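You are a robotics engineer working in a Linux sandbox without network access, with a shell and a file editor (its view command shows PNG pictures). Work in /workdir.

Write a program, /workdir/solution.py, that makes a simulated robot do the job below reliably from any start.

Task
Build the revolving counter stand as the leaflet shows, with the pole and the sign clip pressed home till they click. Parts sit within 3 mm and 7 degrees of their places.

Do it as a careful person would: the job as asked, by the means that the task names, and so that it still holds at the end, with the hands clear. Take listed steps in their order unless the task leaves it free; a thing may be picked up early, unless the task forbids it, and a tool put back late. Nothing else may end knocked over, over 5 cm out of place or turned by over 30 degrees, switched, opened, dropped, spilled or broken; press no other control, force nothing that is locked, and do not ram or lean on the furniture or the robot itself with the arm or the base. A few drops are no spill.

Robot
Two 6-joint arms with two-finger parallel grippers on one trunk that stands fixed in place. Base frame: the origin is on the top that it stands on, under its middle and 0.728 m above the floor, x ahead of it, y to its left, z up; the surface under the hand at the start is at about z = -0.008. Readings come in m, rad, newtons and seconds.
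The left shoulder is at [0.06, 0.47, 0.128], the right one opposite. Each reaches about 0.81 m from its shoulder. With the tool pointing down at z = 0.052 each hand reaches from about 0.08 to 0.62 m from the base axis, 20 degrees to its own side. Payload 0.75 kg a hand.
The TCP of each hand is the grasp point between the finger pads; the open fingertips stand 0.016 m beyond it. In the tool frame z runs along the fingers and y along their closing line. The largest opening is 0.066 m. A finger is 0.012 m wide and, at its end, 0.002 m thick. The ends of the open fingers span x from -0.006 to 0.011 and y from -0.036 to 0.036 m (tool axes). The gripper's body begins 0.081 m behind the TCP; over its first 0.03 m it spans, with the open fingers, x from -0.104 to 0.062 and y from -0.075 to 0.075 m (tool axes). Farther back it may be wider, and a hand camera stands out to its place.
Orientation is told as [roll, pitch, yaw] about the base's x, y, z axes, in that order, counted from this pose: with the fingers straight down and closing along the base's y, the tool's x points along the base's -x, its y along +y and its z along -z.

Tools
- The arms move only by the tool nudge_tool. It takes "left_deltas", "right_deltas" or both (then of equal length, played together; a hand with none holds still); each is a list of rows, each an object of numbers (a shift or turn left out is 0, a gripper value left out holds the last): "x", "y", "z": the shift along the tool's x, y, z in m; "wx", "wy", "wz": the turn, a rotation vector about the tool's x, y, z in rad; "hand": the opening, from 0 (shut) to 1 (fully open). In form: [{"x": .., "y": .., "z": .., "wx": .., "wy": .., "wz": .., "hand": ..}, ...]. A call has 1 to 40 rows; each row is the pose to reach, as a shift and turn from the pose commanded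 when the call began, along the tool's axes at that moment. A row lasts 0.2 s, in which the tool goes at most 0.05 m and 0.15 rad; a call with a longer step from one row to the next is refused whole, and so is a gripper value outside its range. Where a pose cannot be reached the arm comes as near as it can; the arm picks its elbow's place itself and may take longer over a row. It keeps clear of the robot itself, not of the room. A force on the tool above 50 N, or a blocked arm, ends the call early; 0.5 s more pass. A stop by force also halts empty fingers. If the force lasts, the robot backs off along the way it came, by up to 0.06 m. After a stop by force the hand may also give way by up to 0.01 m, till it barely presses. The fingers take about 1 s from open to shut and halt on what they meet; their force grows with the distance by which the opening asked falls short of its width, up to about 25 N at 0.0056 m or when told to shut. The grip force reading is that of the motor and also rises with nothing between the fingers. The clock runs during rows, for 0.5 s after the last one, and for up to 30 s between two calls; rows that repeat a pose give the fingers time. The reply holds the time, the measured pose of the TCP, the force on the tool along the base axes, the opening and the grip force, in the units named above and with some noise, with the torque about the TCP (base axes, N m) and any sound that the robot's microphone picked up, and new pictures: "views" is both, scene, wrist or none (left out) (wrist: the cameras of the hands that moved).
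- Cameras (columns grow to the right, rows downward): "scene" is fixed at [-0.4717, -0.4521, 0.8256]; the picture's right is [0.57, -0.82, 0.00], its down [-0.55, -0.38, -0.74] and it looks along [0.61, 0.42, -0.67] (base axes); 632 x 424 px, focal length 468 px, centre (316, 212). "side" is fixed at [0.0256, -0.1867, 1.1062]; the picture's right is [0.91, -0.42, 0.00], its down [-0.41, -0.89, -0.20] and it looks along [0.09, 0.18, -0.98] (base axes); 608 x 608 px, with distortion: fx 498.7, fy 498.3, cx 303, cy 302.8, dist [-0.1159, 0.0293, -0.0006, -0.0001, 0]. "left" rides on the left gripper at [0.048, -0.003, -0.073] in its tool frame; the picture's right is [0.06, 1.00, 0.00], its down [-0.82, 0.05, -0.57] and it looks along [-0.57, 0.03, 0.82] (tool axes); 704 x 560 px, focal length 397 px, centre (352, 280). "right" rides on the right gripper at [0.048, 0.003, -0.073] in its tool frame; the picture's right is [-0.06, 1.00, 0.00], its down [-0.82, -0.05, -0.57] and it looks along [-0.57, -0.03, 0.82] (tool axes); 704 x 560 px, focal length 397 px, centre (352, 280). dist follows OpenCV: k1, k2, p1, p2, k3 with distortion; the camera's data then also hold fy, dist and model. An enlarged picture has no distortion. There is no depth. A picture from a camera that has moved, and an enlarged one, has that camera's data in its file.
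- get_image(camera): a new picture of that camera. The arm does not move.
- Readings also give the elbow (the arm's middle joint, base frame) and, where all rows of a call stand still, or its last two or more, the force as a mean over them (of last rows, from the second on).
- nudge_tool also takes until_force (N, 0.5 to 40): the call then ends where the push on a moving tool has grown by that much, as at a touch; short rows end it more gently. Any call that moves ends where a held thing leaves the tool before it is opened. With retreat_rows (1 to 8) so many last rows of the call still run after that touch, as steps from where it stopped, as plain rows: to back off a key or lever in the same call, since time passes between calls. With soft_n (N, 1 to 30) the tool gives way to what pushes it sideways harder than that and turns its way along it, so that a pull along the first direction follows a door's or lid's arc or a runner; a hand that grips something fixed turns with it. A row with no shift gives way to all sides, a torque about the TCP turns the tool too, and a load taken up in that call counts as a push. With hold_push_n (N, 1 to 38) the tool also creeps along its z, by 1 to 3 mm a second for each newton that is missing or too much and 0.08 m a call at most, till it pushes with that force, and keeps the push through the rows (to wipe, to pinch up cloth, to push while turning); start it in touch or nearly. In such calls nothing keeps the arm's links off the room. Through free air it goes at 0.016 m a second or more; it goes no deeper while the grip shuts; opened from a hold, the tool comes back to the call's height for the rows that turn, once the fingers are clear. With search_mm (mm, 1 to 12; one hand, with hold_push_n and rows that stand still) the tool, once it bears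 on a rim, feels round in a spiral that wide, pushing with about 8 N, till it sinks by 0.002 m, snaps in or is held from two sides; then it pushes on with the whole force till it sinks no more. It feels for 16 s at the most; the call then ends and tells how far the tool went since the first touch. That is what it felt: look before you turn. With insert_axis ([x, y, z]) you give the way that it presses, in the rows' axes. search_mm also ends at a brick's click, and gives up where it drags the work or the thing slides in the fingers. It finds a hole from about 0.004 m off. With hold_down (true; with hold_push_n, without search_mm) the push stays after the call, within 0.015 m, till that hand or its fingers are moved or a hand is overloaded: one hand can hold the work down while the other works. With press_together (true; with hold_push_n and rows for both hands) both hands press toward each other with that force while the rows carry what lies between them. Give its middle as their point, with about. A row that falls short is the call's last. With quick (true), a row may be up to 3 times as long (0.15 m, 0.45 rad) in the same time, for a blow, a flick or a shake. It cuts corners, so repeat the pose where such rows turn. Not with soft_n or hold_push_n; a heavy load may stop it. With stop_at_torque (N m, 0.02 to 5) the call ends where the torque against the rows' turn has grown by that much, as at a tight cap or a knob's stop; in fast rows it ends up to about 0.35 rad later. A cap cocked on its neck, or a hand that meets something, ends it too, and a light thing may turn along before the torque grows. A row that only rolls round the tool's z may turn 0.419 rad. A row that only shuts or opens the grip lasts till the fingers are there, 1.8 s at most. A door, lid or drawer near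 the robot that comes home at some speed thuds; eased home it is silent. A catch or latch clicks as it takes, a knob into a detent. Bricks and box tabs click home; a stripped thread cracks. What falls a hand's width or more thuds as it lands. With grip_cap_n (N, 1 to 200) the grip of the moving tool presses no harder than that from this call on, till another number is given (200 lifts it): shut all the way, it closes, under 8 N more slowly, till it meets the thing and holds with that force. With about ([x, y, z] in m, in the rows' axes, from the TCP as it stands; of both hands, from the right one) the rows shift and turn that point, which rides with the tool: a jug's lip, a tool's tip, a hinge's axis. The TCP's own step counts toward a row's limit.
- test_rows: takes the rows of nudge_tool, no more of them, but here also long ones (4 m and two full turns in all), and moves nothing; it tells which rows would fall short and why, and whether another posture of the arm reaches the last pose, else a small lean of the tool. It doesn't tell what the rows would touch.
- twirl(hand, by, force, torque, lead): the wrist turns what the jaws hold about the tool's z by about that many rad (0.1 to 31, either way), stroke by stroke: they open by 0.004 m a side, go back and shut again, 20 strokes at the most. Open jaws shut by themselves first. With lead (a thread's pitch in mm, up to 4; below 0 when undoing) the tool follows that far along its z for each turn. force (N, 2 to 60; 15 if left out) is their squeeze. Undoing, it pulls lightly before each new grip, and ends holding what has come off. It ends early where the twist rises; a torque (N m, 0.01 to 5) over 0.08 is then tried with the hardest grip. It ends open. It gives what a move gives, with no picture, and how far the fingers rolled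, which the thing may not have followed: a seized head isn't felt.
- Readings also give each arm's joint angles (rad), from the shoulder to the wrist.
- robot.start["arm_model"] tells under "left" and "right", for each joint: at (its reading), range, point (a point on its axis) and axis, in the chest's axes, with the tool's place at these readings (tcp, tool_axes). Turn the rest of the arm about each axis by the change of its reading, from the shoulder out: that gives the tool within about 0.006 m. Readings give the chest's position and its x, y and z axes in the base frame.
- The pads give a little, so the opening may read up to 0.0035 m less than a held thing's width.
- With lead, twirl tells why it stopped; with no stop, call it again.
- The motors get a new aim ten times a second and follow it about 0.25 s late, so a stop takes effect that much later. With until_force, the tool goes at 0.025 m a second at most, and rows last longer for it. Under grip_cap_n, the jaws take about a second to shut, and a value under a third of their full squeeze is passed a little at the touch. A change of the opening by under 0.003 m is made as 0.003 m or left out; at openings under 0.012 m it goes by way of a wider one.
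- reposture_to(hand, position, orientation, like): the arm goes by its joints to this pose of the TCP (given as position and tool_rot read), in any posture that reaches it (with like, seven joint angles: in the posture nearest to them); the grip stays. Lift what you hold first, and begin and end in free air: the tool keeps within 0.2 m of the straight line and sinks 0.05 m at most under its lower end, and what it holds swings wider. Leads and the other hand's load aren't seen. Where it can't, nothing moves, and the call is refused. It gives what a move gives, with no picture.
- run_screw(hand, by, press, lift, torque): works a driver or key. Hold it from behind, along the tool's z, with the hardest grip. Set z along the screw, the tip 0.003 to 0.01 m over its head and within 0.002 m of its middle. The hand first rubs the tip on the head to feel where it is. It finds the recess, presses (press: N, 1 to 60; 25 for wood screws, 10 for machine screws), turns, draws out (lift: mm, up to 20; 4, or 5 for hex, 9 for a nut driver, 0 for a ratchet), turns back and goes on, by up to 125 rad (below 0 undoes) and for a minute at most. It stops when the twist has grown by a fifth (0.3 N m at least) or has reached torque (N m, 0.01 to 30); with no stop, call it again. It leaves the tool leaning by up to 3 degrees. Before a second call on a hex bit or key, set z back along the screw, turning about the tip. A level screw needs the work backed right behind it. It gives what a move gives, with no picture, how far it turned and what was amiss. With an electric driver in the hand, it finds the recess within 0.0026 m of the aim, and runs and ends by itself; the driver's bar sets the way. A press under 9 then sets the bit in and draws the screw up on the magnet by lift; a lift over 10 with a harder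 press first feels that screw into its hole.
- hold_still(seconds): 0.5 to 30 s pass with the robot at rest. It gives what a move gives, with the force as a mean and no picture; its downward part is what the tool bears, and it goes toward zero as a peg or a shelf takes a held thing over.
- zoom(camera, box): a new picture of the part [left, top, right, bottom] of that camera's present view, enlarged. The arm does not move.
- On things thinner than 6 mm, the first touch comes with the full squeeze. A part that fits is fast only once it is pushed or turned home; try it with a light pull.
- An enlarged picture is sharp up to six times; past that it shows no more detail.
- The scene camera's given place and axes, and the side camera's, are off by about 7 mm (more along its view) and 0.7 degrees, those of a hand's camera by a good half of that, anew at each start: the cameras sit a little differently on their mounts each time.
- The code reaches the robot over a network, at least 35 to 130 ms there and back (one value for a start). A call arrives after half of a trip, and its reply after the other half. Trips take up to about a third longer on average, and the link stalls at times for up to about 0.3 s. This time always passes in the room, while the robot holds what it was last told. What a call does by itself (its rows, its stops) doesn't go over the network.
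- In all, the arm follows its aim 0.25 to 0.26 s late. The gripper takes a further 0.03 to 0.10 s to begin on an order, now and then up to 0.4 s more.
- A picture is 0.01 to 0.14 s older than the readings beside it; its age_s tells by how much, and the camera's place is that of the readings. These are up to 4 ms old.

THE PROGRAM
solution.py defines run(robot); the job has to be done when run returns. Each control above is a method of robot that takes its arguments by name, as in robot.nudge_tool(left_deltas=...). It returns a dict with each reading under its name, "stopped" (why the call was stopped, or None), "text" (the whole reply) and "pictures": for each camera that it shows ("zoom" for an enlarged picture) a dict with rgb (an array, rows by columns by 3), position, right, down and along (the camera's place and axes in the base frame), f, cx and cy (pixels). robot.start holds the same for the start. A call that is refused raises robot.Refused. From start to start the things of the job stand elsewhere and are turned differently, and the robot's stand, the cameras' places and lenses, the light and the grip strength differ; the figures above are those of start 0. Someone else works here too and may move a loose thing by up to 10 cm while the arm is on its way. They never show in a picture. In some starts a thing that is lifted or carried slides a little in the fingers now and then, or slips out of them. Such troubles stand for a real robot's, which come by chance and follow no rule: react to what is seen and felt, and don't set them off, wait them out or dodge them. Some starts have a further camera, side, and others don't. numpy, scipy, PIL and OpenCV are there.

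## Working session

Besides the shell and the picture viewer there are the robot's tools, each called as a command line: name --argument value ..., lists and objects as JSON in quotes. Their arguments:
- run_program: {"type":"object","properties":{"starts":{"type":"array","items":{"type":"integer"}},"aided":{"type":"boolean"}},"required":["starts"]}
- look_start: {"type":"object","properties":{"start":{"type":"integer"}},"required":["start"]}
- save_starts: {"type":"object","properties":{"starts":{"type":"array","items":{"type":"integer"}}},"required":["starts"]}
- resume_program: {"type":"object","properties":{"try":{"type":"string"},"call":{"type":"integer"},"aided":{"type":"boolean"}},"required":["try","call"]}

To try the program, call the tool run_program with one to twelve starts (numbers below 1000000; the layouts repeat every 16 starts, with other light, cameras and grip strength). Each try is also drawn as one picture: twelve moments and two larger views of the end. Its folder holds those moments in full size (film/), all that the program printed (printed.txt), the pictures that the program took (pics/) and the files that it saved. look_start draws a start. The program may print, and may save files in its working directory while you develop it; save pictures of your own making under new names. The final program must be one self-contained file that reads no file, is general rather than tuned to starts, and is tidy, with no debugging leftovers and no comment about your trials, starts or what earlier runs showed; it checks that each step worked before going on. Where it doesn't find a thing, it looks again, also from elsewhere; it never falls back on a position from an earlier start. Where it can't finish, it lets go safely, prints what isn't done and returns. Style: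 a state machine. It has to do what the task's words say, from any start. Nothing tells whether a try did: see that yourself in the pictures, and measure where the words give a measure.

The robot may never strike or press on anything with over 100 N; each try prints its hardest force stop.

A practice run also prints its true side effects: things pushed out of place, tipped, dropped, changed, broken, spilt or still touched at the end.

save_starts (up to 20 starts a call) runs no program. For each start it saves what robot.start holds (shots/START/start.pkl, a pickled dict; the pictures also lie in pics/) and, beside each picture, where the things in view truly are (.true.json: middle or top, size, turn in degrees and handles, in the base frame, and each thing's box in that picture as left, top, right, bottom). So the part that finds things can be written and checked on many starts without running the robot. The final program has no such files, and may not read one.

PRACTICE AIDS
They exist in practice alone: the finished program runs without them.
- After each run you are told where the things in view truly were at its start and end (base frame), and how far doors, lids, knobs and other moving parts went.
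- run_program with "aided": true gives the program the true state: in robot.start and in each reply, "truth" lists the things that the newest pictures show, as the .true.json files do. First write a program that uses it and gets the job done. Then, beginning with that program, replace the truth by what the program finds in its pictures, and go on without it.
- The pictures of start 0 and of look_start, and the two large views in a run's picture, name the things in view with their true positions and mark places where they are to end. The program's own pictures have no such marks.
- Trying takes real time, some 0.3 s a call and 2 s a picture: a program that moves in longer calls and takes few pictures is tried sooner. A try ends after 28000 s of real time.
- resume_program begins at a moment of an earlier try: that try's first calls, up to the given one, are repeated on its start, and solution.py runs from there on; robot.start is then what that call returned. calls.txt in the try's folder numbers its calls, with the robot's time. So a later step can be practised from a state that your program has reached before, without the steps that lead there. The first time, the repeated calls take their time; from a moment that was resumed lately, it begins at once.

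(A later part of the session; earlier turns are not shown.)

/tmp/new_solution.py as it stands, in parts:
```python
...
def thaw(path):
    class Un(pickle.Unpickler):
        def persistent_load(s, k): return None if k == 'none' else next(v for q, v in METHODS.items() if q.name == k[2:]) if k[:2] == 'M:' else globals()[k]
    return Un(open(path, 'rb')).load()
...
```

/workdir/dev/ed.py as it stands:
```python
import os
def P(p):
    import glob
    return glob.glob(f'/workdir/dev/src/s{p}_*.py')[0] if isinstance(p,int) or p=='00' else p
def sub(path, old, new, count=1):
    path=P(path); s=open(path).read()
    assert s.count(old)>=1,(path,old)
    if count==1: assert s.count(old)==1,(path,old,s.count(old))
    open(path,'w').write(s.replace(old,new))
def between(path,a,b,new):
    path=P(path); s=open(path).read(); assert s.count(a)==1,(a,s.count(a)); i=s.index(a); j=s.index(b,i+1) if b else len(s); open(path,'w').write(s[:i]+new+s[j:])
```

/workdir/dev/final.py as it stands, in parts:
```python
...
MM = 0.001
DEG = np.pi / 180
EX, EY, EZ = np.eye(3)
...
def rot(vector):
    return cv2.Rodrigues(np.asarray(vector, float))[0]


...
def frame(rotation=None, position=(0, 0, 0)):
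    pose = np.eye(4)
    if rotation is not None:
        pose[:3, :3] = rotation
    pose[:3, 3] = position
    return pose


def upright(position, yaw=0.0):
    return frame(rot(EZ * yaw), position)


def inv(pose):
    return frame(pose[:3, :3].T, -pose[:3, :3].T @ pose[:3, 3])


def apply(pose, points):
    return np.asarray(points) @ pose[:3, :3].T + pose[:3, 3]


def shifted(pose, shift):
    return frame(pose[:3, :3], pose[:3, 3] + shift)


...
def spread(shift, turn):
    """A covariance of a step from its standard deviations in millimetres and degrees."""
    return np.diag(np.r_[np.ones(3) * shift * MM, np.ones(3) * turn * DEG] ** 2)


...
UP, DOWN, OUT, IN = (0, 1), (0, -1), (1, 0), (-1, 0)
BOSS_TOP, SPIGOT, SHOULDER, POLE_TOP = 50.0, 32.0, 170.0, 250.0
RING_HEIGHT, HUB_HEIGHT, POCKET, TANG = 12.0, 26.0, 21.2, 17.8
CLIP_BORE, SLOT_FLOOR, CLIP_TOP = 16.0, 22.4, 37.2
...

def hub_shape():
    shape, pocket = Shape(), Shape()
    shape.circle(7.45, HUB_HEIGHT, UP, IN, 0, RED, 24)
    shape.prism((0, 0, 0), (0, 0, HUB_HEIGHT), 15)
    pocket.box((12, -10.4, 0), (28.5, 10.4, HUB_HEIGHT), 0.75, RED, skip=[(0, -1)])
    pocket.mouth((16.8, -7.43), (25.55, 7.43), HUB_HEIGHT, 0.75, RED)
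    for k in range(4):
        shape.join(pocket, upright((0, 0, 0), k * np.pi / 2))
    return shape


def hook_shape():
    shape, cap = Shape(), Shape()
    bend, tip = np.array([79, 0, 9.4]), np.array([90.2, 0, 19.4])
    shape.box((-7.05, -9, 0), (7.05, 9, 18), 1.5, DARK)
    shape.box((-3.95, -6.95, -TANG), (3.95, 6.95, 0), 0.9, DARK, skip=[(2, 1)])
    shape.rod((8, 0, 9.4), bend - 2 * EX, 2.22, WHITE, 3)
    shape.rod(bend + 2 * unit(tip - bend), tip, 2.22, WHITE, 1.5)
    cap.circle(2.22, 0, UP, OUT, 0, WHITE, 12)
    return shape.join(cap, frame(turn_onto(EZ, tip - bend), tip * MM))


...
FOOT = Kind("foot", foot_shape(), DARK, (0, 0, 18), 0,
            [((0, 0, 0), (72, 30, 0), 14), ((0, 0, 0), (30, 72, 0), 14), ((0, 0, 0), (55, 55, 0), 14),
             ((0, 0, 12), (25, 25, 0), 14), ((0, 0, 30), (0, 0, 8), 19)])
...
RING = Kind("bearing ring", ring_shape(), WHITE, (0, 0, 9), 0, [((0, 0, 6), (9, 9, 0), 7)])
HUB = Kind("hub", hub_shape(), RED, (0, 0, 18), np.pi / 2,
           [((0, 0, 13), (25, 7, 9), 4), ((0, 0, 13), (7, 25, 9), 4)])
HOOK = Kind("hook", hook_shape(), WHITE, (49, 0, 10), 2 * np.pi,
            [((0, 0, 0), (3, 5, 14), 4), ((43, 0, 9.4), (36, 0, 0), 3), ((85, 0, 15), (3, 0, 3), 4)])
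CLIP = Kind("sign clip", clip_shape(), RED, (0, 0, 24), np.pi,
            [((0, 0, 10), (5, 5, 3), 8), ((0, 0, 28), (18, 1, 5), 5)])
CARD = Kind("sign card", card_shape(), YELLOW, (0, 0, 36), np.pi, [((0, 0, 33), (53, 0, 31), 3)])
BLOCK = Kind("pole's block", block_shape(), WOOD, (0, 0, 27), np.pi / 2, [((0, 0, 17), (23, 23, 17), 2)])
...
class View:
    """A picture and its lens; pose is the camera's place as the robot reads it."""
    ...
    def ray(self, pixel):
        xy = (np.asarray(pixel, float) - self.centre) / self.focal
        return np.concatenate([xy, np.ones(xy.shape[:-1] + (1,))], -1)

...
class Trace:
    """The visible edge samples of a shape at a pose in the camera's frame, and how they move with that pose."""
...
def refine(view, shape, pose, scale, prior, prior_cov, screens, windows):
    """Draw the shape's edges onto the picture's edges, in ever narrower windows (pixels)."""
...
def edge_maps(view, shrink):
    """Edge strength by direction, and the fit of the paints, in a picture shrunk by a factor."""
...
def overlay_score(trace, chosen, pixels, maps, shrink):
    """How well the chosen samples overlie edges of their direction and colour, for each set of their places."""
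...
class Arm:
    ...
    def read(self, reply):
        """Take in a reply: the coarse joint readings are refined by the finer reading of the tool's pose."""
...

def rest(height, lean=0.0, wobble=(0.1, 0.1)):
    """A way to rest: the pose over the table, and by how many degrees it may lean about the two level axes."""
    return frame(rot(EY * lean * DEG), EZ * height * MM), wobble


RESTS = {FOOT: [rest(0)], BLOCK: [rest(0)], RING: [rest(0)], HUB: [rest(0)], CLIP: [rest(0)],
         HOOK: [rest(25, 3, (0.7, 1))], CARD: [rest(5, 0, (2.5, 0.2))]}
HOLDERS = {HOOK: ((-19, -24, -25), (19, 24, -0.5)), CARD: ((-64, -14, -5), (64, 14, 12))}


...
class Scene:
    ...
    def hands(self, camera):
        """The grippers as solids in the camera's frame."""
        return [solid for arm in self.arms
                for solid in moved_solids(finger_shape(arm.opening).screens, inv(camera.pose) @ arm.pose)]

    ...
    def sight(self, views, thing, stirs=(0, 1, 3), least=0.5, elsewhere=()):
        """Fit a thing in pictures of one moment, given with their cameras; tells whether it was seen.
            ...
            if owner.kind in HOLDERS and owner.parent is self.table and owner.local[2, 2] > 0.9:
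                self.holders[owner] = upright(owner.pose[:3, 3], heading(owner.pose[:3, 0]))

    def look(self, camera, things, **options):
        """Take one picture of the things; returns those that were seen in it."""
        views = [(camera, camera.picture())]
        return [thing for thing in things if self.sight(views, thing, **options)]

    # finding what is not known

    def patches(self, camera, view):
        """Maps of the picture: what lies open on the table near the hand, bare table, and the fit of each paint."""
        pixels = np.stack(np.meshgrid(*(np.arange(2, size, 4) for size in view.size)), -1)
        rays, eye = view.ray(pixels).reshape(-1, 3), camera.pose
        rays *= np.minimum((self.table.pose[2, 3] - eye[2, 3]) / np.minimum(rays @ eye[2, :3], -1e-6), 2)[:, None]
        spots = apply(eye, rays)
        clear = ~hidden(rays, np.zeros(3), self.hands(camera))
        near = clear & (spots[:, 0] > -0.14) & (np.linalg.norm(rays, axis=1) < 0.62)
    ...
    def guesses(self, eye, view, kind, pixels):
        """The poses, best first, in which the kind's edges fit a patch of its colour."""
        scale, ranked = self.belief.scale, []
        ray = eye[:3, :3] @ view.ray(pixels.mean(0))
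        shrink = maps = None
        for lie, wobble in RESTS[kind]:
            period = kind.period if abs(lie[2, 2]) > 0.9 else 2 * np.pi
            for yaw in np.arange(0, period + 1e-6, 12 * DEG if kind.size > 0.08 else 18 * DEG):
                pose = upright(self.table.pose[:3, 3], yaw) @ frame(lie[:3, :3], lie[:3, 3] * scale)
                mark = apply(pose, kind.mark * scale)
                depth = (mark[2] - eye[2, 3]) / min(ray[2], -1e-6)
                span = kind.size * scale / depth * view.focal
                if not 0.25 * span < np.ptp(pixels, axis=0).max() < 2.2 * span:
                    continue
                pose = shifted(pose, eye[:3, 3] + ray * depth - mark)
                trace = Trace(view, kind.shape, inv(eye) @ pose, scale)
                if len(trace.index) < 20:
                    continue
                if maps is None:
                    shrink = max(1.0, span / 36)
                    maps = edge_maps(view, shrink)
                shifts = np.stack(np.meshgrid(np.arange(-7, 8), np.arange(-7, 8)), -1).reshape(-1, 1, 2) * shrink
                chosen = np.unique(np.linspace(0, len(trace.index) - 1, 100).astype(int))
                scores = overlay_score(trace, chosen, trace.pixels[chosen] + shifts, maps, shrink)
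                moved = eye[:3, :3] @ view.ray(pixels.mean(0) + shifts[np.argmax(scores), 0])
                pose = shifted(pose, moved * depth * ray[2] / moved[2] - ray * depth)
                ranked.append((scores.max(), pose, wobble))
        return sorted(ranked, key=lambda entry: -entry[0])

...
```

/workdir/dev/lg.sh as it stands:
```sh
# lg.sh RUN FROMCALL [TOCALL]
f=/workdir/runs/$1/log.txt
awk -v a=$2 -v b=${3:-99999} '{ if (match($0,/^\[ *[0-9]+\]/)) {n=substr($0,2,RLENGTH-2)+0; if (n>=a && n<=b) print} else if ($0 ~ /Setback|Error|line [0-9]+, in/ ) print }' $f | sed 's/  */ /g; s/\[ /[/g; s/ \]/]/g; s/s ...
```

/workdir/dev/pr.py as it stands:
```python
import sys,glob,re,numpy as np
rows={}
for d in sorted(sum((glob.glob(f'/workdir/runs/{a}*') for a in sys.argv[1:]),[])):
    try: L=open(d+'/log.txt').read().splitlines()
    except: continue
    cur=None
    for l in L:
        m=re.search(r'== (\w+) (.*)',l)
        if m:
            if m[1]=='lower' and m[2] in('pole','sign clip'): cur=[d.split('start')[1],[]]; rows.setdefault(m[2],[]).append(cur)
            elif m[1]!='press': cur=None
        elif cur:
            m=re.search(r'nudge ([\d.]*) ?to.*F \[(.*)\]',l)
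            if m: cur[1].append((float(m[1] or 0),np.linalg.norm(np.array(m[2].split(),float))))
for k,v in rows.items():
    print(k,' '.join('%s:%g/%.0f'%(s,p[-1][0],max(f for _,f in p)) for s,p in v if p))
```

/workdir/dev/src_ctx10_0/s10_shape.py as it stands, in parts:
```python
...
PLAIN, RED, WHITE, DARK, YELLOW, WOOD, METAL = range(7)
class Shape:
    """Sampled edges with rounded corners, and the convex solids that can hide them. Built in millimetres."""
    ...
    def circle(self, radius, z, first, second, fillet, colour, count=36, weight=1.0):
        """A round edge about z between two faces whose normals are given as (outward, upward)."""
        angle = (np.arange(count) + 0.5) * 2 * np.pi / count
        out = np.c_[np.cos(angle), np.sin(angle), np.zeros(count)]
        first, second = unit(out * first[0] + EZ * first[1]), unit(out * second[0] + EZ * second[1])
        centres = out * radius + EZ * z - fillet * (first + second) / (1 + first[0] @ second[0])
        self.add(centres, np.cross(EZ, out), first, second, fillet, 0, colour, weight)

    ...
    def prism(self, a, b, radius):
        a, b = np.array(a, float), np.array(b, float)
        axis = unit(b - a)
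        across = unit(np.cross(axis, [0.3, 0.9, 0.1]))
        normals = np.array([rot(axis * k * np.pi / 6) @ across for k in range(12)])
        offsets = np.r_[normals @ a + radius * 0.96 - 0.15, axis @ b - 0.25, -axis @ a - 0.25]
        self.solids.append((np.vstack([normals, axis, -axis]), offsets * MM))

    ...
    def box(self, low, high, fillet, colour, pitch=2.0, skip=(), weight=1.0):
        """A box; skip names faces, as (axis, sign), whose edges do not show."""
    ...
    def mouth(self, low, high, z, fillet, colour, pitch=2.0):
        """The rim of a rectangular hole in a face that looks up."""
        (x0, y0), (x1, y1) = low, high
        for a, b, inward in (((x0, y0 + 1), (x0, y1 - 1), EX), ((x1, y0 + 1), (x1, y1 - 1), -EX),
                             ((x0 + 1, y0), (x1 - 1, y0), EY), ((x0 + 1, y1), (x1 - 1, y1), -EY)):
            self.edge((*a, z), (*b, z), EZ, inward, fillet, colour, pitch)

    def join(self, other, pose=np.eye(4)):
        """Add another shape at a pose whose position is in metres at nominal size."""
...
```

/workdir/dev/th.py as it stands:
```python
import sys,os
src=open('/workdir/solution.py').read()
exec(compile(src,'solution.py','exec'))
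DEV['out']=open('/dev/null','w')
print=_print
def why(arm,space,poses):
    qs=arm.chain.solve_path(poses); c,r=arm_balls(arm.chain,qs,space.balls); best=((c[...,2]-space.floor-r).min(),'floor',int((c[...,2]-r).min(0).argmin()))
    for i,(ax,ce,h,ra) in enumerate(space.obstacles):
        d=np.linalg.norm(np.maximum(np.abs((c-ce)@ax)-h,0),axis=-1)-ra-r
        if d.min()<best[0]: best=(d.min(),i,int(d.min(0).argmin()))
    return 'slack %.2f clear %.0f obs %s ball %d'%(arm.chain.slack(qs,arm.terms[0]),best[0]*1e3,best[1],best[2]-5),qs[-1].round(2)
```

```bash
cd /workdir/dev; pkill -f bench.py; python3 pr.py 034; bash lg.sh 034_start117 316 328; echo; bash lg.sh 034_start118 329 340; echo; bash lg.sh 034_start121 60 82; grep -h "SHORT" ../runs/034_start121/log.txt | cut -c1-300; bash lg.sh 024_start45 322 330
```

```text
pole 112:32/22 113:5/19 114:5/24 115:20/18 116:8/26 117:5/24 118:26/17 119:20/20 120:20/29 121:5/26 122:5/25 123:5/23
sign clip 112:5/22 113:5/20 115:5/23 116:5/16 117:14/22 118:20/22 119:5/22 120:20/23 121:14/29 122:20/24 123:5/26
[316] nudge to [-0.3 -0.4 -4.] [-0.3 0.2 -0.2] h 1.1 F [2. 12. 13.]
[317] nudge 2.5 to [-0.4 -0.5 -4.] [-0.5 0.2 -0.2] h 1.2 F [1. 5. 16.]
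[318] nudge 5.0 to [-0.5 -0.3 -3.7] [-0.5 0. 0.1] h 0.9 F [2. 9. 20.]
[319] v110 r sign clip 0.79 n 168 sur 0.9 moved [-0. -0. 0.] [0.1 0. 0.] off [-1.5 -0.3 0.]
[319] == press sign clip
[320] nudge 8 to [-0.3 -0. -2.1] [-0.5 -0.2 0.1] h 1.0 F [-1. 6. 14.]
[321] nudge 14 to [-0.4 -0.6 -2.] [-0.8 0.2 -0.6] h 1.0 F [-1. 1. 11.]
[322] HEARD snap
[322] STOPPED stopped in row 5 (right hand): the force on the tool passed its limit at 50 N (the readings are from after the stop); the commanded pose
[322] PRINT While pressing, the right arm was stopped in row 5 (right hand): the force on the tool passed its limit at 50 N (the readings are from aft
[322] == release sign clip
[324] fingers 28.2 -> 28.7
[325] glide miss [-1. 2.4 -12.1] [-1.3 0.6 -0.1] F [0.2 0.3 -9.5]
[325] == check sign clip
[327] v112 l hub 0.95 n 93 sur 0.4 moved [-0. -0. 0.2] [0. -0. 0.] off [-1.5 -0.3 0.2]
[327] v111 r sign clip 0.88 n 171 sur 0.5 moved [-0.1 -0.2 0.] [0.2 0.2 -0.1] off [-1.9 -0.5 0.1]
[327] v112 l sign clip 0.86 n 187 sur 1.3 moved [-0. -0.1 -0.1] [0.4 -0.2 -0.1] off [-1.9 -0.5 0.2]
[327] == choose_hand sign card

[329] nudge 2.5 to [-0.8 -1.2 -4.] [-0.3 0.1 -0.6] h 2.0 F [-1. 3. 11.]
[330] nudge 5.0 to [-0.9 -0.7 -4.] [-0.4 -0.1 -0.4] h 2.0 F [1. 12. 18.]
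[331] v105 r sign clip 0.90 n 98 sur 0.4 moved [-0. 0. 0.] [-0. -0.1 0.] off [5.5 4.8 0.8]
[331] == press sign clip
[332] nudge 8 to [-0.5 0.2 -1.9] [-0.3 0.1 -0.6] h 1.9 F [0. 5. 8.]
[333] nudge 14 to [-0.4 -0.3 -2.1] [-0.7 0. -0.3] h 2.1 F [1. -1. 5.]
[334] nudge 20 to [-0.3 0.3 -2.] [-0.2 0.1 -0.6] h 2.1 F [-2. -9. -3.]
[335] HEARD snap
[335] STOPPED stopped in row 4 (right hand): the force on the tool passed its limit at 50 N (the readings are from after the stop); the commanded pose
[335] PRINT While pressing, the right arm was stopped in row 4 (right hand): the force on the tool passed its limit at 50 N (the readings are from aft
[335] == release sign clip
[337] fingers 29.5 -> 29.2
[338] glide miss [0.3 4.8 -9.3] [-0.9 0.3 0.1] F [2.6 16.3 4.7]
[338] == check sign clip
[340] v107 l hub 0.97 n 80 sur 1.2 moved [-0.8 -0.2 0.6] [0.1 -0. 0.] off [6. 3.5 1.]
[340] v106 r sign clip 0.83 n 165 sur 1.7 moved [-1.8 1.2 -0.5] [-0.7 0.2 -0.6] off [4.3 3.9 0.8]
[340] v107 l sign clip 0.93 n 185 sur 0.8 moved [-0.2 0. -1.5] [-0.4 -0.3 -0.6] off [4.5 4.1 0.8]
[340] == choose_hand sign card

[60] == approach bearing ring
[62] v023 l bearing ring REJECTED 0.00 merit 0.00 n 88/88
[62] NOT SEEN bearing ring 0 of 3 [0. 0. 0.] max 0.00
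[62] PRINT Setback: the bearing ring is not where it was
[62] == recover bearing ring
[62] == find bearing ring
[64] v024 l foot 0.79 n 180 sur 1.2 moved [1.9 1.1 0.6] [0. -0. -0.1] off [4.1 2.9 -4.2]
[64] v024 l hook 0.94 n 112 sur 0.5 moved [0.2 -0.6 0.6] [0. -0. 0.3] off [3.2 2.7 -7.6]
[64] v024 l hub 0.81 n 211 sur 1.3 moved [-0.7 0.5 -0.7] [0.2 0.1 -1.1] off [4.6 0.2 -3.6]
[64] v024 l pole's block 0.98 n 147 sur 0.9 moved [-1. -0.2 -0.6] [-0.1 -0.1 0.3] off [56. 212.6 -18.5]
[64] v024 l bearing ring 0.94 n 60 sur 0.1 moved [-0.3 0.1 -0.2] [-0. 0. 0.] off [4.5 2.1 -3.1]
[64] == choose_hand bearing ring
[64] == approach bearing ring
[66] v025 l bearing ring 0.97 n 87 sur 2.8 moved [4. 3.3 -0.5] [-0.1 0.4 0.] off [5. 4.8 -1.]
[66] == grasp bearing ring
[67] glide miss [0.1 -0.9 -1.6] [-0.1 -0.1 -0.1] F [-2.1 0.5 8.7]
[68] v026 l bearing ring 0.93 n 87 sur 1.2 moved [0.6 0.6 -0.1] [-0.1 0.1 0.] off [5.1 4.9 -0.5]
[69] SHORT ["left hand out of reach, approached as far as the arm can: row 1 (row 1: the arm would meet the robot's body; short by 0.004 m and 0.0 rad
[70] PRINT Setback: the left arm was short of its aim
[70] == recover bearing ring
[71] fingers 51.7 -> 51.6
[72] glide miss [-0.2 0.6 -1.] [-0.1 0.2 -0.2] F [1. -3.3 -9.2]
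[72] == choose_hand bearing ring
[72] == approach bearing ring
[74] v027 l bearing ring 0.95 n 87 sur 0.2 moved [0. -0. -0.1] [-0. -0. 0.] off [5. 4.9 -0.5]
[74] == grasp bearing ring
[75] glide miss [-0.8 -1.8 1.3] [-0.2 0.1 -0.2] F [-1.4 -0.8 7.2]
[76] v028 l bearing ring 0.96 n 87 sur 1.1 moved [0.2 0.4 -0.] [-0. 0. -0.] off [5.2 5. -0.2]
[77] glide miss [-0.2 -0.9 1.5] [-0.2 -0.3 -0.3] F [-1.7 -0.6 8.2]
[78] settle 1 from [-0.2 -0.9 1.5] to [-0.4 0.9 -0.4] [0.4 0.1 0.5]
[79] fingers 0.0 -> 32.2
[79] == lift bearing ring
[80] glide miss [-0.5 -1. -0.3] [0.1 0.3 -0.3] F [1. -2.5 -9.9]
[81] v029 l bearing ring 0.88 n 75 sur 0.7 moved [-0.4 0. -0.3] [-0.1 0.1 0.] off [4.5 4.3 -1.6]
[81] == carry bearing ring
[ 69] SHORT ["left hand out of reach, approached as far as the arm can: row 1 (row 1: the arm would meet the robot's body; short by 0.004 m and 0.0 rad)"]
[322] v105 r sign clip 0.90 n 131 sur 0.6 moved [-0. 0. 0.1] [-0. -0. -0.] off [-1.5 1.8 1.6]
[322] == press sign clip
[323] nudge 8 to [0.7 1. -0.6] [-0.4 0.1 0.2] h -0.1 F [1. 12. 21.]
[324] nudge 14 to [0.9 1.5 -1.5] [0. 0. 0.1] h -0.6 F [-3. -7. 10.]
[325] nudge 20 to [0.8 1.4 -2.] [-0.1 -0.1 -0.1] h -0.6 F [2. 15. 39.]
[326] nudge 26 to [0.9 1.5 -1.9] [-0.1 -0. -0.2] h -0.8 F [0. 2. 29.]
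[327] nudge 32 to [1. 1.8 -1.8] [-0. -0.1 -0.3] h -0.9 F [4. 18. 44.]
[328] HEARD snap
[328] STOPPED stopped in row 1 (right hand): the held thing left the tool; the commanded pose is now the measured one
[328] PRINT While pressing, the right arm was stopped in row 1 (right hand): the held thing left the tool; the commanded pose is now the measured one
[328] == release sign clip
[330] fingers 28.1 -> 28.0
```

```bash
cd /workdir/dev; bash lg.sh 024_start45 301 308; echo; bash lg.sh 024_start58 304 309; echo;  bash lg.sh 025_start41 162 167; echo; bash lg.sh 034_start112 110 120; cat fault_tail.py; sed -n 1,136p src/s50_belief.py
```

```text
[301] glide miss [0.3 -0.4 0.2] [0. 0.1 -0.2] F [-4.7 -9. 4.3]
[301] settle 0 from [0.3 -0.4 0.2] to [0.3 -0.4 0.2] [0. 0.1 -0.2]
[302] fingers 0.0 -> 9.2
[302] == lift sign clip
[303] glide miss [-2.4 0.2 1.1] [0.3 0.3 0.3] F [0.4 0.4 -9.4]
[304] v099 r sign clip 0.91 n 132 sur 2.2 moved [-15.6 -0.6 11.9] [1.3 0.3 1.2] off [0.1 1.5 0.7]
[304] TRIAL sign clip 33 of 34 [0.42 0.49 0.91] max 0.92
[304] == carry sign clip
[306] v100 r sign clip 0.90 n 131 sur 1.8 moved [-0.5 0. 0.8] [-0.2 -0.3 -0.] off [-1.1 1.5 2.3]

[304] settle 1 from [-2.3 -1.6 -2.2] to [1.2 -0.7 0.8] [0.2 -0.5 -0.4]
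[305] fingers 0.0 -> 9.6
[305] == lift sign clip
[306] glide miss [-0.8 0.6 -0.1] [0.3 -0.2 0.3] F [1.4 0.7 -10.2]
[307] v099 r sign clip 0.83 n 154 sur 3.3 moved [-8.1 0.1 4.9] [0.3 -0. 1.1] off [-1.1 3.8 0.2]
[307] TRIAL sign clip 2 of 3 [0.54 0.83 0.83] max 0.83
[307] == carry sign clip
[309] v100 r sign clip 0.81 n 153 sur 1.1 moved [-0.1 -0.1 -0.1] [0.2 -0.3 -0.] off [-2.7 3. 0.9]

[162] glide miss [0.1 -0.1 -0.2] [-0.2 0.1 0.1] F [1.7 2.6 5.9]
[162] settle 0 from [0.1 -0.1 -0.2] to [0.1 -0.1 -0.2] [-0.2 0.1 0.1]
[163] fingers 0.0 -> 18.2
[163] == lift hook
[164] glide miss [-0. 0.5 0.5] [-0. 0.1 -0.1] F [-1.6 -1. -8.6]
[165] v053 r hook 0.86 n 68 sur 2.3 moved [2.3 -0.1 5.6] [0.1 -7.5 -0.1] off [5.5 4. -0.8]
[165] TRIAL hook 2 of 3 [0.6 0.86 0.86] max 0.86
[165] == carry hook
[167] v054 r hook 0.82 n 68 sur 0.2 moved [0. -0. -0.] [0. 0.1 0.] off [5. 3.9 -1.7]

[110] fingers 0.0 -> 19.1
[110] == lift hub
[111] glide miss [-0.1 0.5 -0.2] [-0. 0.1 -0.3] F [1.3 -1.9 -10.8]
[112] v037 l hub 0.80 n 131 sur 1.4 moved [-0. 0.2 -0.] [-0.2 0.7 0.] off [-1.3 3. -2.2]
[112] == carry hub
[114] v038 l hub 0.80 n 109 sur 2.4 moved [11.1 1. 14.] [-1.8 30.7 -0.7] off [-0.8 2.2 -4.2]
[114] TRIAL hub 9 of 10 [0.26 0.25 0.8] max 0.80
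[117] v039 l bearing ring 0.90 n 69 sur 1.1 moved [0.5 0. -0.5] [0. 0.4 -0.] off [-0.8 3.3 -2.3]
[117] v040 r bearing ring 0.85 n 72 sur 2.3 moved [0.7 -4.7 -1.3] [0.6 -0.4 -0.1] off [-0.9 2.6 -2.1]
[117] v039 l pole 0.76 n 37 sur 0.2 moved [0. -0.1 0.1] [0. 0. -0.] off [-0.7 2.4 -1.9]
[117] v040 r pole 0.85 n 50 sur 1.6 moved [-0.2 1.5 1.] [-0.3 -0.1 0.4] off [-0.6 1.9 -1.7]
[117] v039 l hub 0.79 n 109 sur 0.6 moved [0.1 0. -0.1] [-0.1 0.1 -0.1] off [-0.8 1. -2.7]
[117] v040 r hub 0.89 n 277 sur 3.5 moved [-1.1 -1.4 -1.3] [-0.5 0.4 -0.1] off [0.4 0.9 -0.9]
[118] glide miss [-1. 0.3 1.7] [-0.3 0.6 0.1] F [8.4 -11.5 4.2]
[118] == enter hub
[120] v042 r bearing ring 0.95 n 64 sur 0.3 moved [0.1 0.1 -0.] [-0. -0. 0.] off [0.2 1. -1.3]
[120] v041 l pole 0.87 n 28 sur 0.5 moved [0.4 0.4 -0.3] [-0. 0. -0.] off [0.3 1. -1.2]
[120] v042 r pole 0.89 n 55 sur 0.3 moved [-0. 0.1 0.] [-0. 0. 0.] off [0.3 1. -1.1]
[120] v041 l hub 0.83 n 109 sur 2.0 moved [0.1 0. 0.2] [-0.1 0.5 -0.1] off [0.7 0.8 -2.4]
[120] v042 r hub 0.88 n 270 sur 1.9 moved [-0.4 0.3 -1.4] [-0.1 0.1 -0.1] off [1. 0.4 -0.7]


# ================================================================ FAULT INJECTION (practice only)
import os
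FAULTS = {
    87: [('enter', n) for n in ('pole', 'bearing ring', 'hub', 'hook', 'sign clip', 'sign card') for _ in range(5)],
    88: [('slack', 'pole', 4), ('slack', 'bearing ring', 5), ('slack', 'hub', 5), ('slack', 'sign clip', 5), ('slack', 'sign card', 3)],
    86: [('lift', 'pole', 0.06)],
    83: [('lift', 'hook', 0.045)],
    90: [('slack', 'hook', 5)],
    91: [('slack', 'hook', 3), ('slack', 'sign clip', 3), ('slack', 'sign card', 6)],
}.get(int(os.getcwd().split('start')[-1]), [])
_lift0, _approach0, _enter0, _call0 = Job.lift, Job.approach, Job.enter, Link.call
SLACK = {}
def fault(self, *kinds):
    f = next((f for f in FAULTS if f[0] in kinds and f[1] == self.part.kind.name), None)
    if f: FAULTS.remove(f); f[0] != 'enter' and print('FAULT', f)
    return f
def _call(self, control, **kw):
    if control == 'nudge_tool' and SLACK:
        rows = next(iter(kw.values()))
        if 'row' in SLACK:
            for r in rows[SLACK.pop('row'):]: r['hand'] = SLACK['hand']
        else:
            for r in rows: r.setdefault('hand', 0.0)
            SLACK.clear()
    return _call0(self, control, **kw)
def _lift(self):
    f = fault(self, 'lift', 'slack'); a = self.arm
    if f and f[0] == 'lift': a.glide(shifted(a.pose, EZ * f[2]), 0.008); a.fingers(self.grip.width + 0.006); a.fingers(0.0)
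    if f and f[0] == 'slack': SLACK.update(row=f[2], hand=(self.grip.width + 0.003) / FULL_OPENING)
    return _lift0(self)
def _approach(self):
    f = fault(self, 'foot')
    if f: t = self.scene.of(FOOT)[0]; t.local = shifted(t.local, np.r_[f[2], 0])
    return _approach0(self)
def _enter(self):
    if fault(self, 'enter'): raise Setback('x')
    return _enter0(self)
Job.lift, Job.approach, Job.enter, Link.call = _lift, _approach, _enter, _call


# ---------------------------------------------------------------- what the robot believes

class Belief:
    """One Kalman filter over the things' poses, their common scale, the joints' errors and the cameras' mounts."""

    def __init__(self):
        self.cov, self.members = np.zeros((1, 1)) + 0.05 ** 2, []
        self.scale = 1.0

    def enrol(self, member, size):
        count = len(self.cov)
        self.cov = np.pad(self.cov, (0, size))
        self.members.append(member)
        return slice(count, count + size)

    def reset(self, slot, cov):
        self.cov[slot, :] = self.cov[:, slot] = 0
        self.cov[slot, slot] = cov

    def save(self):
        return self.cov.copy(), self.scale, [dict(vars(member)) for member in self.members]

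    def restore(self, saved):
        self.cov, self.scale = saved[0].copy(), saved[1]
        for member, fields in zip(self.members, saved[2]):
            vars(member).update(fields)

    def relation(self, node, other):
        """The node's pose in the frame of another, and how that pose changes with the state."""
        pose, base = node.pose, other.pose
        slope = np.kron(np.eye(2), base[:3, :3].T) @ (node.motion(pose[:3, 3]) - other.motion(pose[:3, 3]))
        return inv(base) @ pose, slope

    def doubt(self, node, other):
        slope = self.relation(node, other)[1]
        return slope @ self.cov @ slope.T

    def expected(self, node, camera, scale):
        """Where a shape drawn at the given scale would seem to be; the fingers have no kind and no scale."""
        pose, slope = self.relation(node, camera)
        if node.kind:
            pose[:3, 3] *= scale / self.scale
            slope[:3, 0] -= pose[:3, 3]
        return pose, slope

    def weigh(self, node, camera, fit):
        """A fit as information and pull, tempered by what a model of edges cannot know."""
        pose, slope = self.expected(node, camera, fit.scale)
        ray, distance = unit(pose[:3, 3]), np.linalg.norm(pose[:3, 3])
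        floor = spread(0.05 + 0.6 * distance, 0.25)
        floor[:3, :3] += np.outer(ray, ray) * (0.004 * distance) ** 2
        temper = np.linalg.inv(6 * np.eye(6) + fit.info @ floor)
        return slope, temper @ fit.info, temper @ (fit.info @ gap(fit.pose, pose) + fit.pull)

    def surprise(self, node, camera, fit):
        """About how many standard deviations the fit lies from what was expected."""
        slope, info, pull = self.weigh(node, camera, fit)
        cov = slope @ self.cov @ slope.T
        miss = np.linalg.solve(np.eye(6) + info @ cov, pull)
        return float(np.sqrt(max(miss @ cov @ miss, 0)))

    def update(self, node, camera, fit):
        prior, total = self.cov, np.zeros(len(self.cov))
        for _ in range(3):
            slope, info, pull = self.weigh(node, camera, fit)
            gain = prior @ slope.T @ np.linalg.inv(np.eye(6) + info @ slope @ prior @ slope.T)
            change = gain @ (pull + info @ slope @ total) - total
            total += change
            self.scale *= 1 + change[0]
            for member in self.members:
                member.correct(change[member.slot])
        cov = prior - gain @ info @ slope @ prior
        self.cov = (cov + cov.T) / 2


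Berth = namedtuple("Berth", "parent local cov slack")


class Node:
    """A pose, estimated relative to what carries it; slack tells how it may have stirred there unseen."""

    def __init__(self, belief, kind, parent, local, cov, slack=None):
        self.belief, self.kind, self.slot = belief, kind, belief.enrol(self, 6)
        self.attach(parent, local, cov, slack)

    def attach(self, parent, local, cov, slack=None):
        self.parent, self.local, self.slack = parent, local, cov if slack is None else slack
        self.lost = False
        self.belief.reset(self.slot, cov)

    def lineage(self):
        """This thing and the things that bear it."""
        return [self] + (self.parent.lineage() if self.parent.kind else [])

    def loosen(self, times=1.0):
        self.belief.cov[self.slot, self.slot] += self.slack * times ** 2

    def correct(self, change):
        self.local = stepped(self.local, change)

    @property
    def pose(self):
        return self.local if self.parent is None else self.parent.pose @ self.local

    def motion(self, point):
        """How a point that rides on this node moves, and how the node turns, with the filter's state."""
        if self.parent is None:
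            slope, axes = np.zeros((6, len(self.belief.cov))), np.eye(3)
        else:
            slope, axes = self.parent.motion(point), self.parent.pose[:3, :3]
        slope[:, self.slot] = np.block([[axes, np.cross(axes.T, point - self.pose[:3, 3]).T],
                                        [np.zeros((3, 3)), axes]])
        return slope


class Camera(Node):
    """The camera on an arm's hand."""

    def __init__(self, arm):
        self.link, self.name, self.lens = arm.link, arm.side, View(arm.link.start["pictures"][arm.side])
        mount = inv(arm.chain.pose(arm.motors)) @ self.lens.pose
        super().__init__(arm.belief, None, arm, mount, turned_spread(spread((2.5, 2.5, 5), 0.3), mount[:3, :3]))

    def picture(self, point=None):
        """A new picture; where a point is given, it is enlarged around that."""
        lens = self.lens
        if point is not None:
            spot = apply(inv(self.pose), point)
            size = lens.size * (0.56 + 0.044 / max(spot[2], 1e-3)) * lens.focal / lens.size[1]
            if size[0] < 0.85 * lens.size[0]:
                corner = np.clip(lens.project(spot) - size / 2, 0, lens.size - size)
                box = np.r_[corner, corner + size].astype(int).tolist()
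                return View(self.link.call("zoom", camera=self.name, box=box)["pictures"]["zoom"])
        return View(self.link.call("get_image", camera=self.name)["pictures"][self.name])
```

```bash
cd /workdir/dev; cp -r src src_ctx10_1; python3 - <<'E'
from ed import *
between(20, 'def hub_shape():', 'def hook_shape', '''def pockets_shape():
    shape, pocket = Shape(), Shape()
    pocket.mouth((16.8, -7.43), (25.55, 7.43), HUB_HEIGHT, 0.75, RED)
    for k in range(4):
        shape.join(pocket, upright((0, 0, 0), k * np.pi / 2))
    return shape


def hub_shape():
    shape, wing = pockets_shape(), Shape()
    shape.circle(7.45, HUB_HEIGHT, UP, IN, 0, RED, 24)
    shape.circle(7.45, 0, DOWN, IN, 0, RED, 24)
    shape.prism((0, 0, 0), (0, 0, HUB_HEIGHT), 15)
    wing.box((12, -10.4, 0), (HUB_REACH, 10.4, HUB_HEIGHT), 0.75, RED, skip=[(0, -1)])
    for k in range(4):
        shape.join(wing, upright((0, 0, 0), k * np.pi / 2))
    return shape


''')
sub(20, 'RING_HEIGHT, HUB_HEIGHT, POCKET, TANG = 12.0, 26.0, 21.2, 17.8', 'RING_HEIGHT, HUB_HEIGHT, HUB_REACH, POCKET, TANG = 12.0, 26.0, 28.5, 21.2, 17.8')
sub(65, '''    # finding what is not known
''', '''    def shows(self, camera, view, thing, detail):
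        """Whether a picture in which a thing has been sighted shows the edges of a detail on it."""
        pose = inv(camera.pose) @ thing.pose
        return refine(view, detail, pose, self.belief.scale, pose, spread(0.3, 0.2), self.hands(camera), [2]).share

    # finding what is not known
''')
E
python3 build.py; cat th.py; sed -n 1,128p src/s10_shape.py | grep -n "def join" -A14; cat > pk.py <<'E'
import os; os.environ['OMP_NUM_THREADS']=os.environ['OPENBLAS_NUM_THREADS']='1'
exec(open('th.py').read())
import glob,re
out=[]
for d in sorted(sum((glob.glob(f'/workdir/runs/{a}*') for a in sys.argv[1:]),[])):
    start,log,_=pickle.load(open(d+'/rec.pkl','rb'))
    for m in re.finditer(r'\[ *(\d+)\] == approach hub',open(d+'/log.txt').read()):
        N=int(m[1]); job=thaw(d+'/job%03d.pkl'%N); sc=job.scene; r2=[]
        for n,k,r in log[N:N+7]:
            if 'left_position' in r: job.arm.read(r)
            if n=='get_image' and len(r2)<2:
                p=r['pictures'][k['camera']]; view=View({**p,'rgb':cv2.imread(d+'/'+p['rgb'])[...,::-1].copy()})
                if not sc.sight([(job.arm.camera,view)],job.part): break
                r2.append('%.2f'%sc.shows(job.arm.camera,view,job.part,pockets_shape()))
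        out.append(d.split('start')[1]+':'+'/'.join(r2))
print(' '.join(out))
E
python3 pk.py 025 026 030 034
```

```text
2170 lines
import sys,os
src=open('/workdir/solution.py').read()
exec(compile(src,'solution.py','exec'))
DEV['out']=open('/dev/null','w')
print=_print
def why(arm,space,poses):
    qs=arm.chain.solve_path(poses); c,r=arm_balls(arm.chain,qs,space.balls); best=((c[...,2]-space.floor-r).min(),'floor',int((c[...,2]-r).min(0).argmin()))
    for i,(ax,ce,h,ra) in enumerate(space.obstacles):
        d=np.linalg.norm(np.maximum(np.abs((c-ce)@ax)-h,0),axis=-1)-ra-r
        if d.min()<best[0]: best=(d.min(),i,int(d.min(0).argmin()))
    return 'slack %.2f clear %.0f obs %s ball %d'%(arm.chain.slack(qs,arm.terms[0]),best[0]*1e3,best[1],best[2]-5),qs[-1].round(2)
82:    def join(self, other, pose=np.eye(4)):
83-        """Add another shape at a pose whose position is in metres at nominal size."""
84-        block = other.samples.copy()
85-        block[:, 0:3] = apply(pose, block[:, 0:3])
86-        for k in (3, 6, 9):
87-            block[:, k:k + 3] = block[:, k:k + 3] @ pose[:3, :3].T
88-        self.samples = np.vstack([self.samples, block])
89-        self.solids += moved_solids(other.solids, pose)
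90-        return self
91-
92-    def outline(self, eye):
93-        """Points, tangents and outward normals of the edges seen from eye, which are on, and which are rims."""
94-        s = self.samples
95-        centre, tangent, first, second, radius, side = s[:, :3], s[:, 3:6], s[:, 6:9], s[:, 9:12], s[:, 12], s[:, 13]
96-        ray = centre - eye
39:0.84/0.87 41:0.96 41:0.88/0.87 57:0.85 57:0.79/0.79 60:0.84/0.84 61:0.90/0.92 61:0.89/0.91 61:0.96/0.94 62:0.81/0.85 63:0.88/0.85 64:0.81/0.82 65:0.94/0.94 66:0.88/0.87 67:0.91/0.91 67:0.88/0.85 68:0.75/0.77 69: 69:0.93/0.95 70:0.93/0.93 71:0.84/0.86 72:0.74/0.81 73:0.84/0.87 74:0.89/0.91 75:0.84/0.81 76:0.90/0.91 77:0.93/0.92 78:0.95/0.92 79:0.78/0.76 80:0.85/0.83 104:0.82/0.82 106:0.74/0.79 111:0.92/0.88 112:0.79/0.79 113:0.92/0.92 114:0.90/0.92 114:0.13/0.27 115:0.78/0.78 116:0.86/0.86 117: 117:0.78/0.80 118:0.95/0.96 119:0.81/0.80 120:0.88 120:0.94/0.93 121:0.98/0.98 122:0.77/0.84 123:0.88/0.84
```

```bash
cd /workdir/dev; python3 - <<'E'
from ed import *
sub(65, '''        return refine(view, detail, pose, self.belief.scale, pose, spread(0.3, 0.2), self.hands(camera), [2]).share
''', '''        fit = refine(view, detail, pose, self.belief.scale, pose, spread(0.3, 0.2), self.hands(camera), [2])
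        return fit.count < 20 or fit.share > 0.45
''')
between(65, 'def rest(height', 'HOLDERS = ', '''def rest(height, lean=0.0, wobble=(0.1, 0.1)):
    """A way to rest: the pose over the table, and by how many degrees it may lean about the two level axes."""
    return frame(rot(EY * lean * DEG), EZ * height * MM), wobble


RESTS = {FOOT: rest(0), BLOCK: rest(0), RING: rest(0), HUB: rest(0), CLIP: rest(0),
         HOOK: rest(25, 3, (0.7, 1)), CARD: rest(5, 0, (2.5, 0.2))}
ON_END = [rest(HUB_REACH, 90)[0] @ upright((0, 0, 0), k * np.pi / 2) for k in range(4)]
''')
between(65, '        shrink = maps = None\n', '        return sorted(ranked', '''        shrink = maps = None
        for yaw in np.arange(0, kind.period + 1e-6, 12 * DEG if kind.size > 0.08 else 18 * DEG):
            pose = upright(self.table.pose[:3, 3], yaw) @ sized(RESTS[kind][0], scale)
            mark = apply(pose, kind.mark * scale)
            depth = (mark[2] - eye[2, 3]) / min(ray[2], -1e-6)
            span = kind.size * scale / depth * view.focal
            if not 0.25 * span < np.ptp(pixels, axis=0).max() < 2.2 * span:
                continue
            pose = shifted(pose, eye[:3, 3] + ray * depth - mark)
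            trace = Trace(view, kind.shape, inv(eye) @ pose, scale)
            if len(trace.index) < 20:
                continue
            if maps is None:
                shrink = max(1.0, span / 36)
                maps = edge_maps(view, shrink)
            shifts = np.stack(np.meshgrid(np.arange(-7, 8), np.arange(-7, 8)), -1).reshape(-1, 1, 2) * shrink
            chosen = np.unique(np.linspace(0, len(trace.index) - 1, 100).astype(int))
            scores = overlay_score(trace, chosen, trace.pixels[chosen] + shifts, maps, shrink)
            moved = eye[:3, :3] @ view.ray(pixels.mean(0) + shifts[np.argmax(scores), 0])
            ranked.append((scores.max(), shifted(pose, moved * depth * ray[2] / moved[2] - ray * depth)))
''')
E
grep -n "wobble\|RESTS" src/*.py plan.py
```

```text
src/s65_scene.py:14:def rest(height, lean=0.0, wobble=(0.1, 0.1)):
src/s65_scene.py:16:    return frame(rot(EY * lean * DEG), EZ * height * MM), wobble
src/s65_scene.py:19:RESTS = {FOOT: rest(0), BLOCK: rest(0), RING: rest(0), HUB: rest(0), CLIP: rest(0),
src/s65_scene.py:218:            pose = upright(self.table.pose[:3, 3], yaw) @ sized(RESTS[kind][0], scale)
src/s65_scene.py:248:        """Look for things of a kind that rest on the table; returns (fit, pose, wobble), best first."""
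src/s65_scene.py:261:                for score, pose, wobble in self.guesses(eye, view, kind, np.argwhere(patch)[:, ::-1])[:2]:
src/s65_scene.py:265:                    cov = turned_spread(spread(40 * kind.size, (*np.add(wobble, 0.7), 6)), guess[:3, :3])
src/s65_scene.py:272:                            found.append((merit, patch, fit, pose, wobble))
src/s65_scene.py:275:    def resting(self, pose, kind, wobble):
src/s65_scene.py:278:        lift = 3 if kind is BLOCK else 1.5 if max(wobble) > 0.1 else 0.15
src/s65_scene.py:281:                     turned_spread(spread((50, 50, lift), (*wobble, 10 * turns)), axes),
src/s65_scene.py:282:                     turned_spread(spread((2, 2, 0.1 * lift), (wobble[0] / 3, wobble[1] / 3, 3 * turns)), axes))
src/s65_scene.py:316:            for fit, pose, wobble in self.detect(camera, view, maps, kind) if len(self.of(kind)) < count else []:
src/s65_scene.py:318:                    self.admit(camera, view, kind, fit, self.resting(pose, kind, wobble))
src/s70_job.py:108:        for _, (lie, wobble) in product(range(500), RESTS[part.kind][part.kind in HOLDERS:]):
src/s70_job.py:114:                spots.append((cost, pose, wobble))
src/s70_job.py:117:                    scene.resting(pose, part.kind, wobble)) for cost, pose, wobble in spots[:60]]
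plan.py:20:        lie,w=RESTS[kind][0]; yaw=e['yaw']*DEG
```

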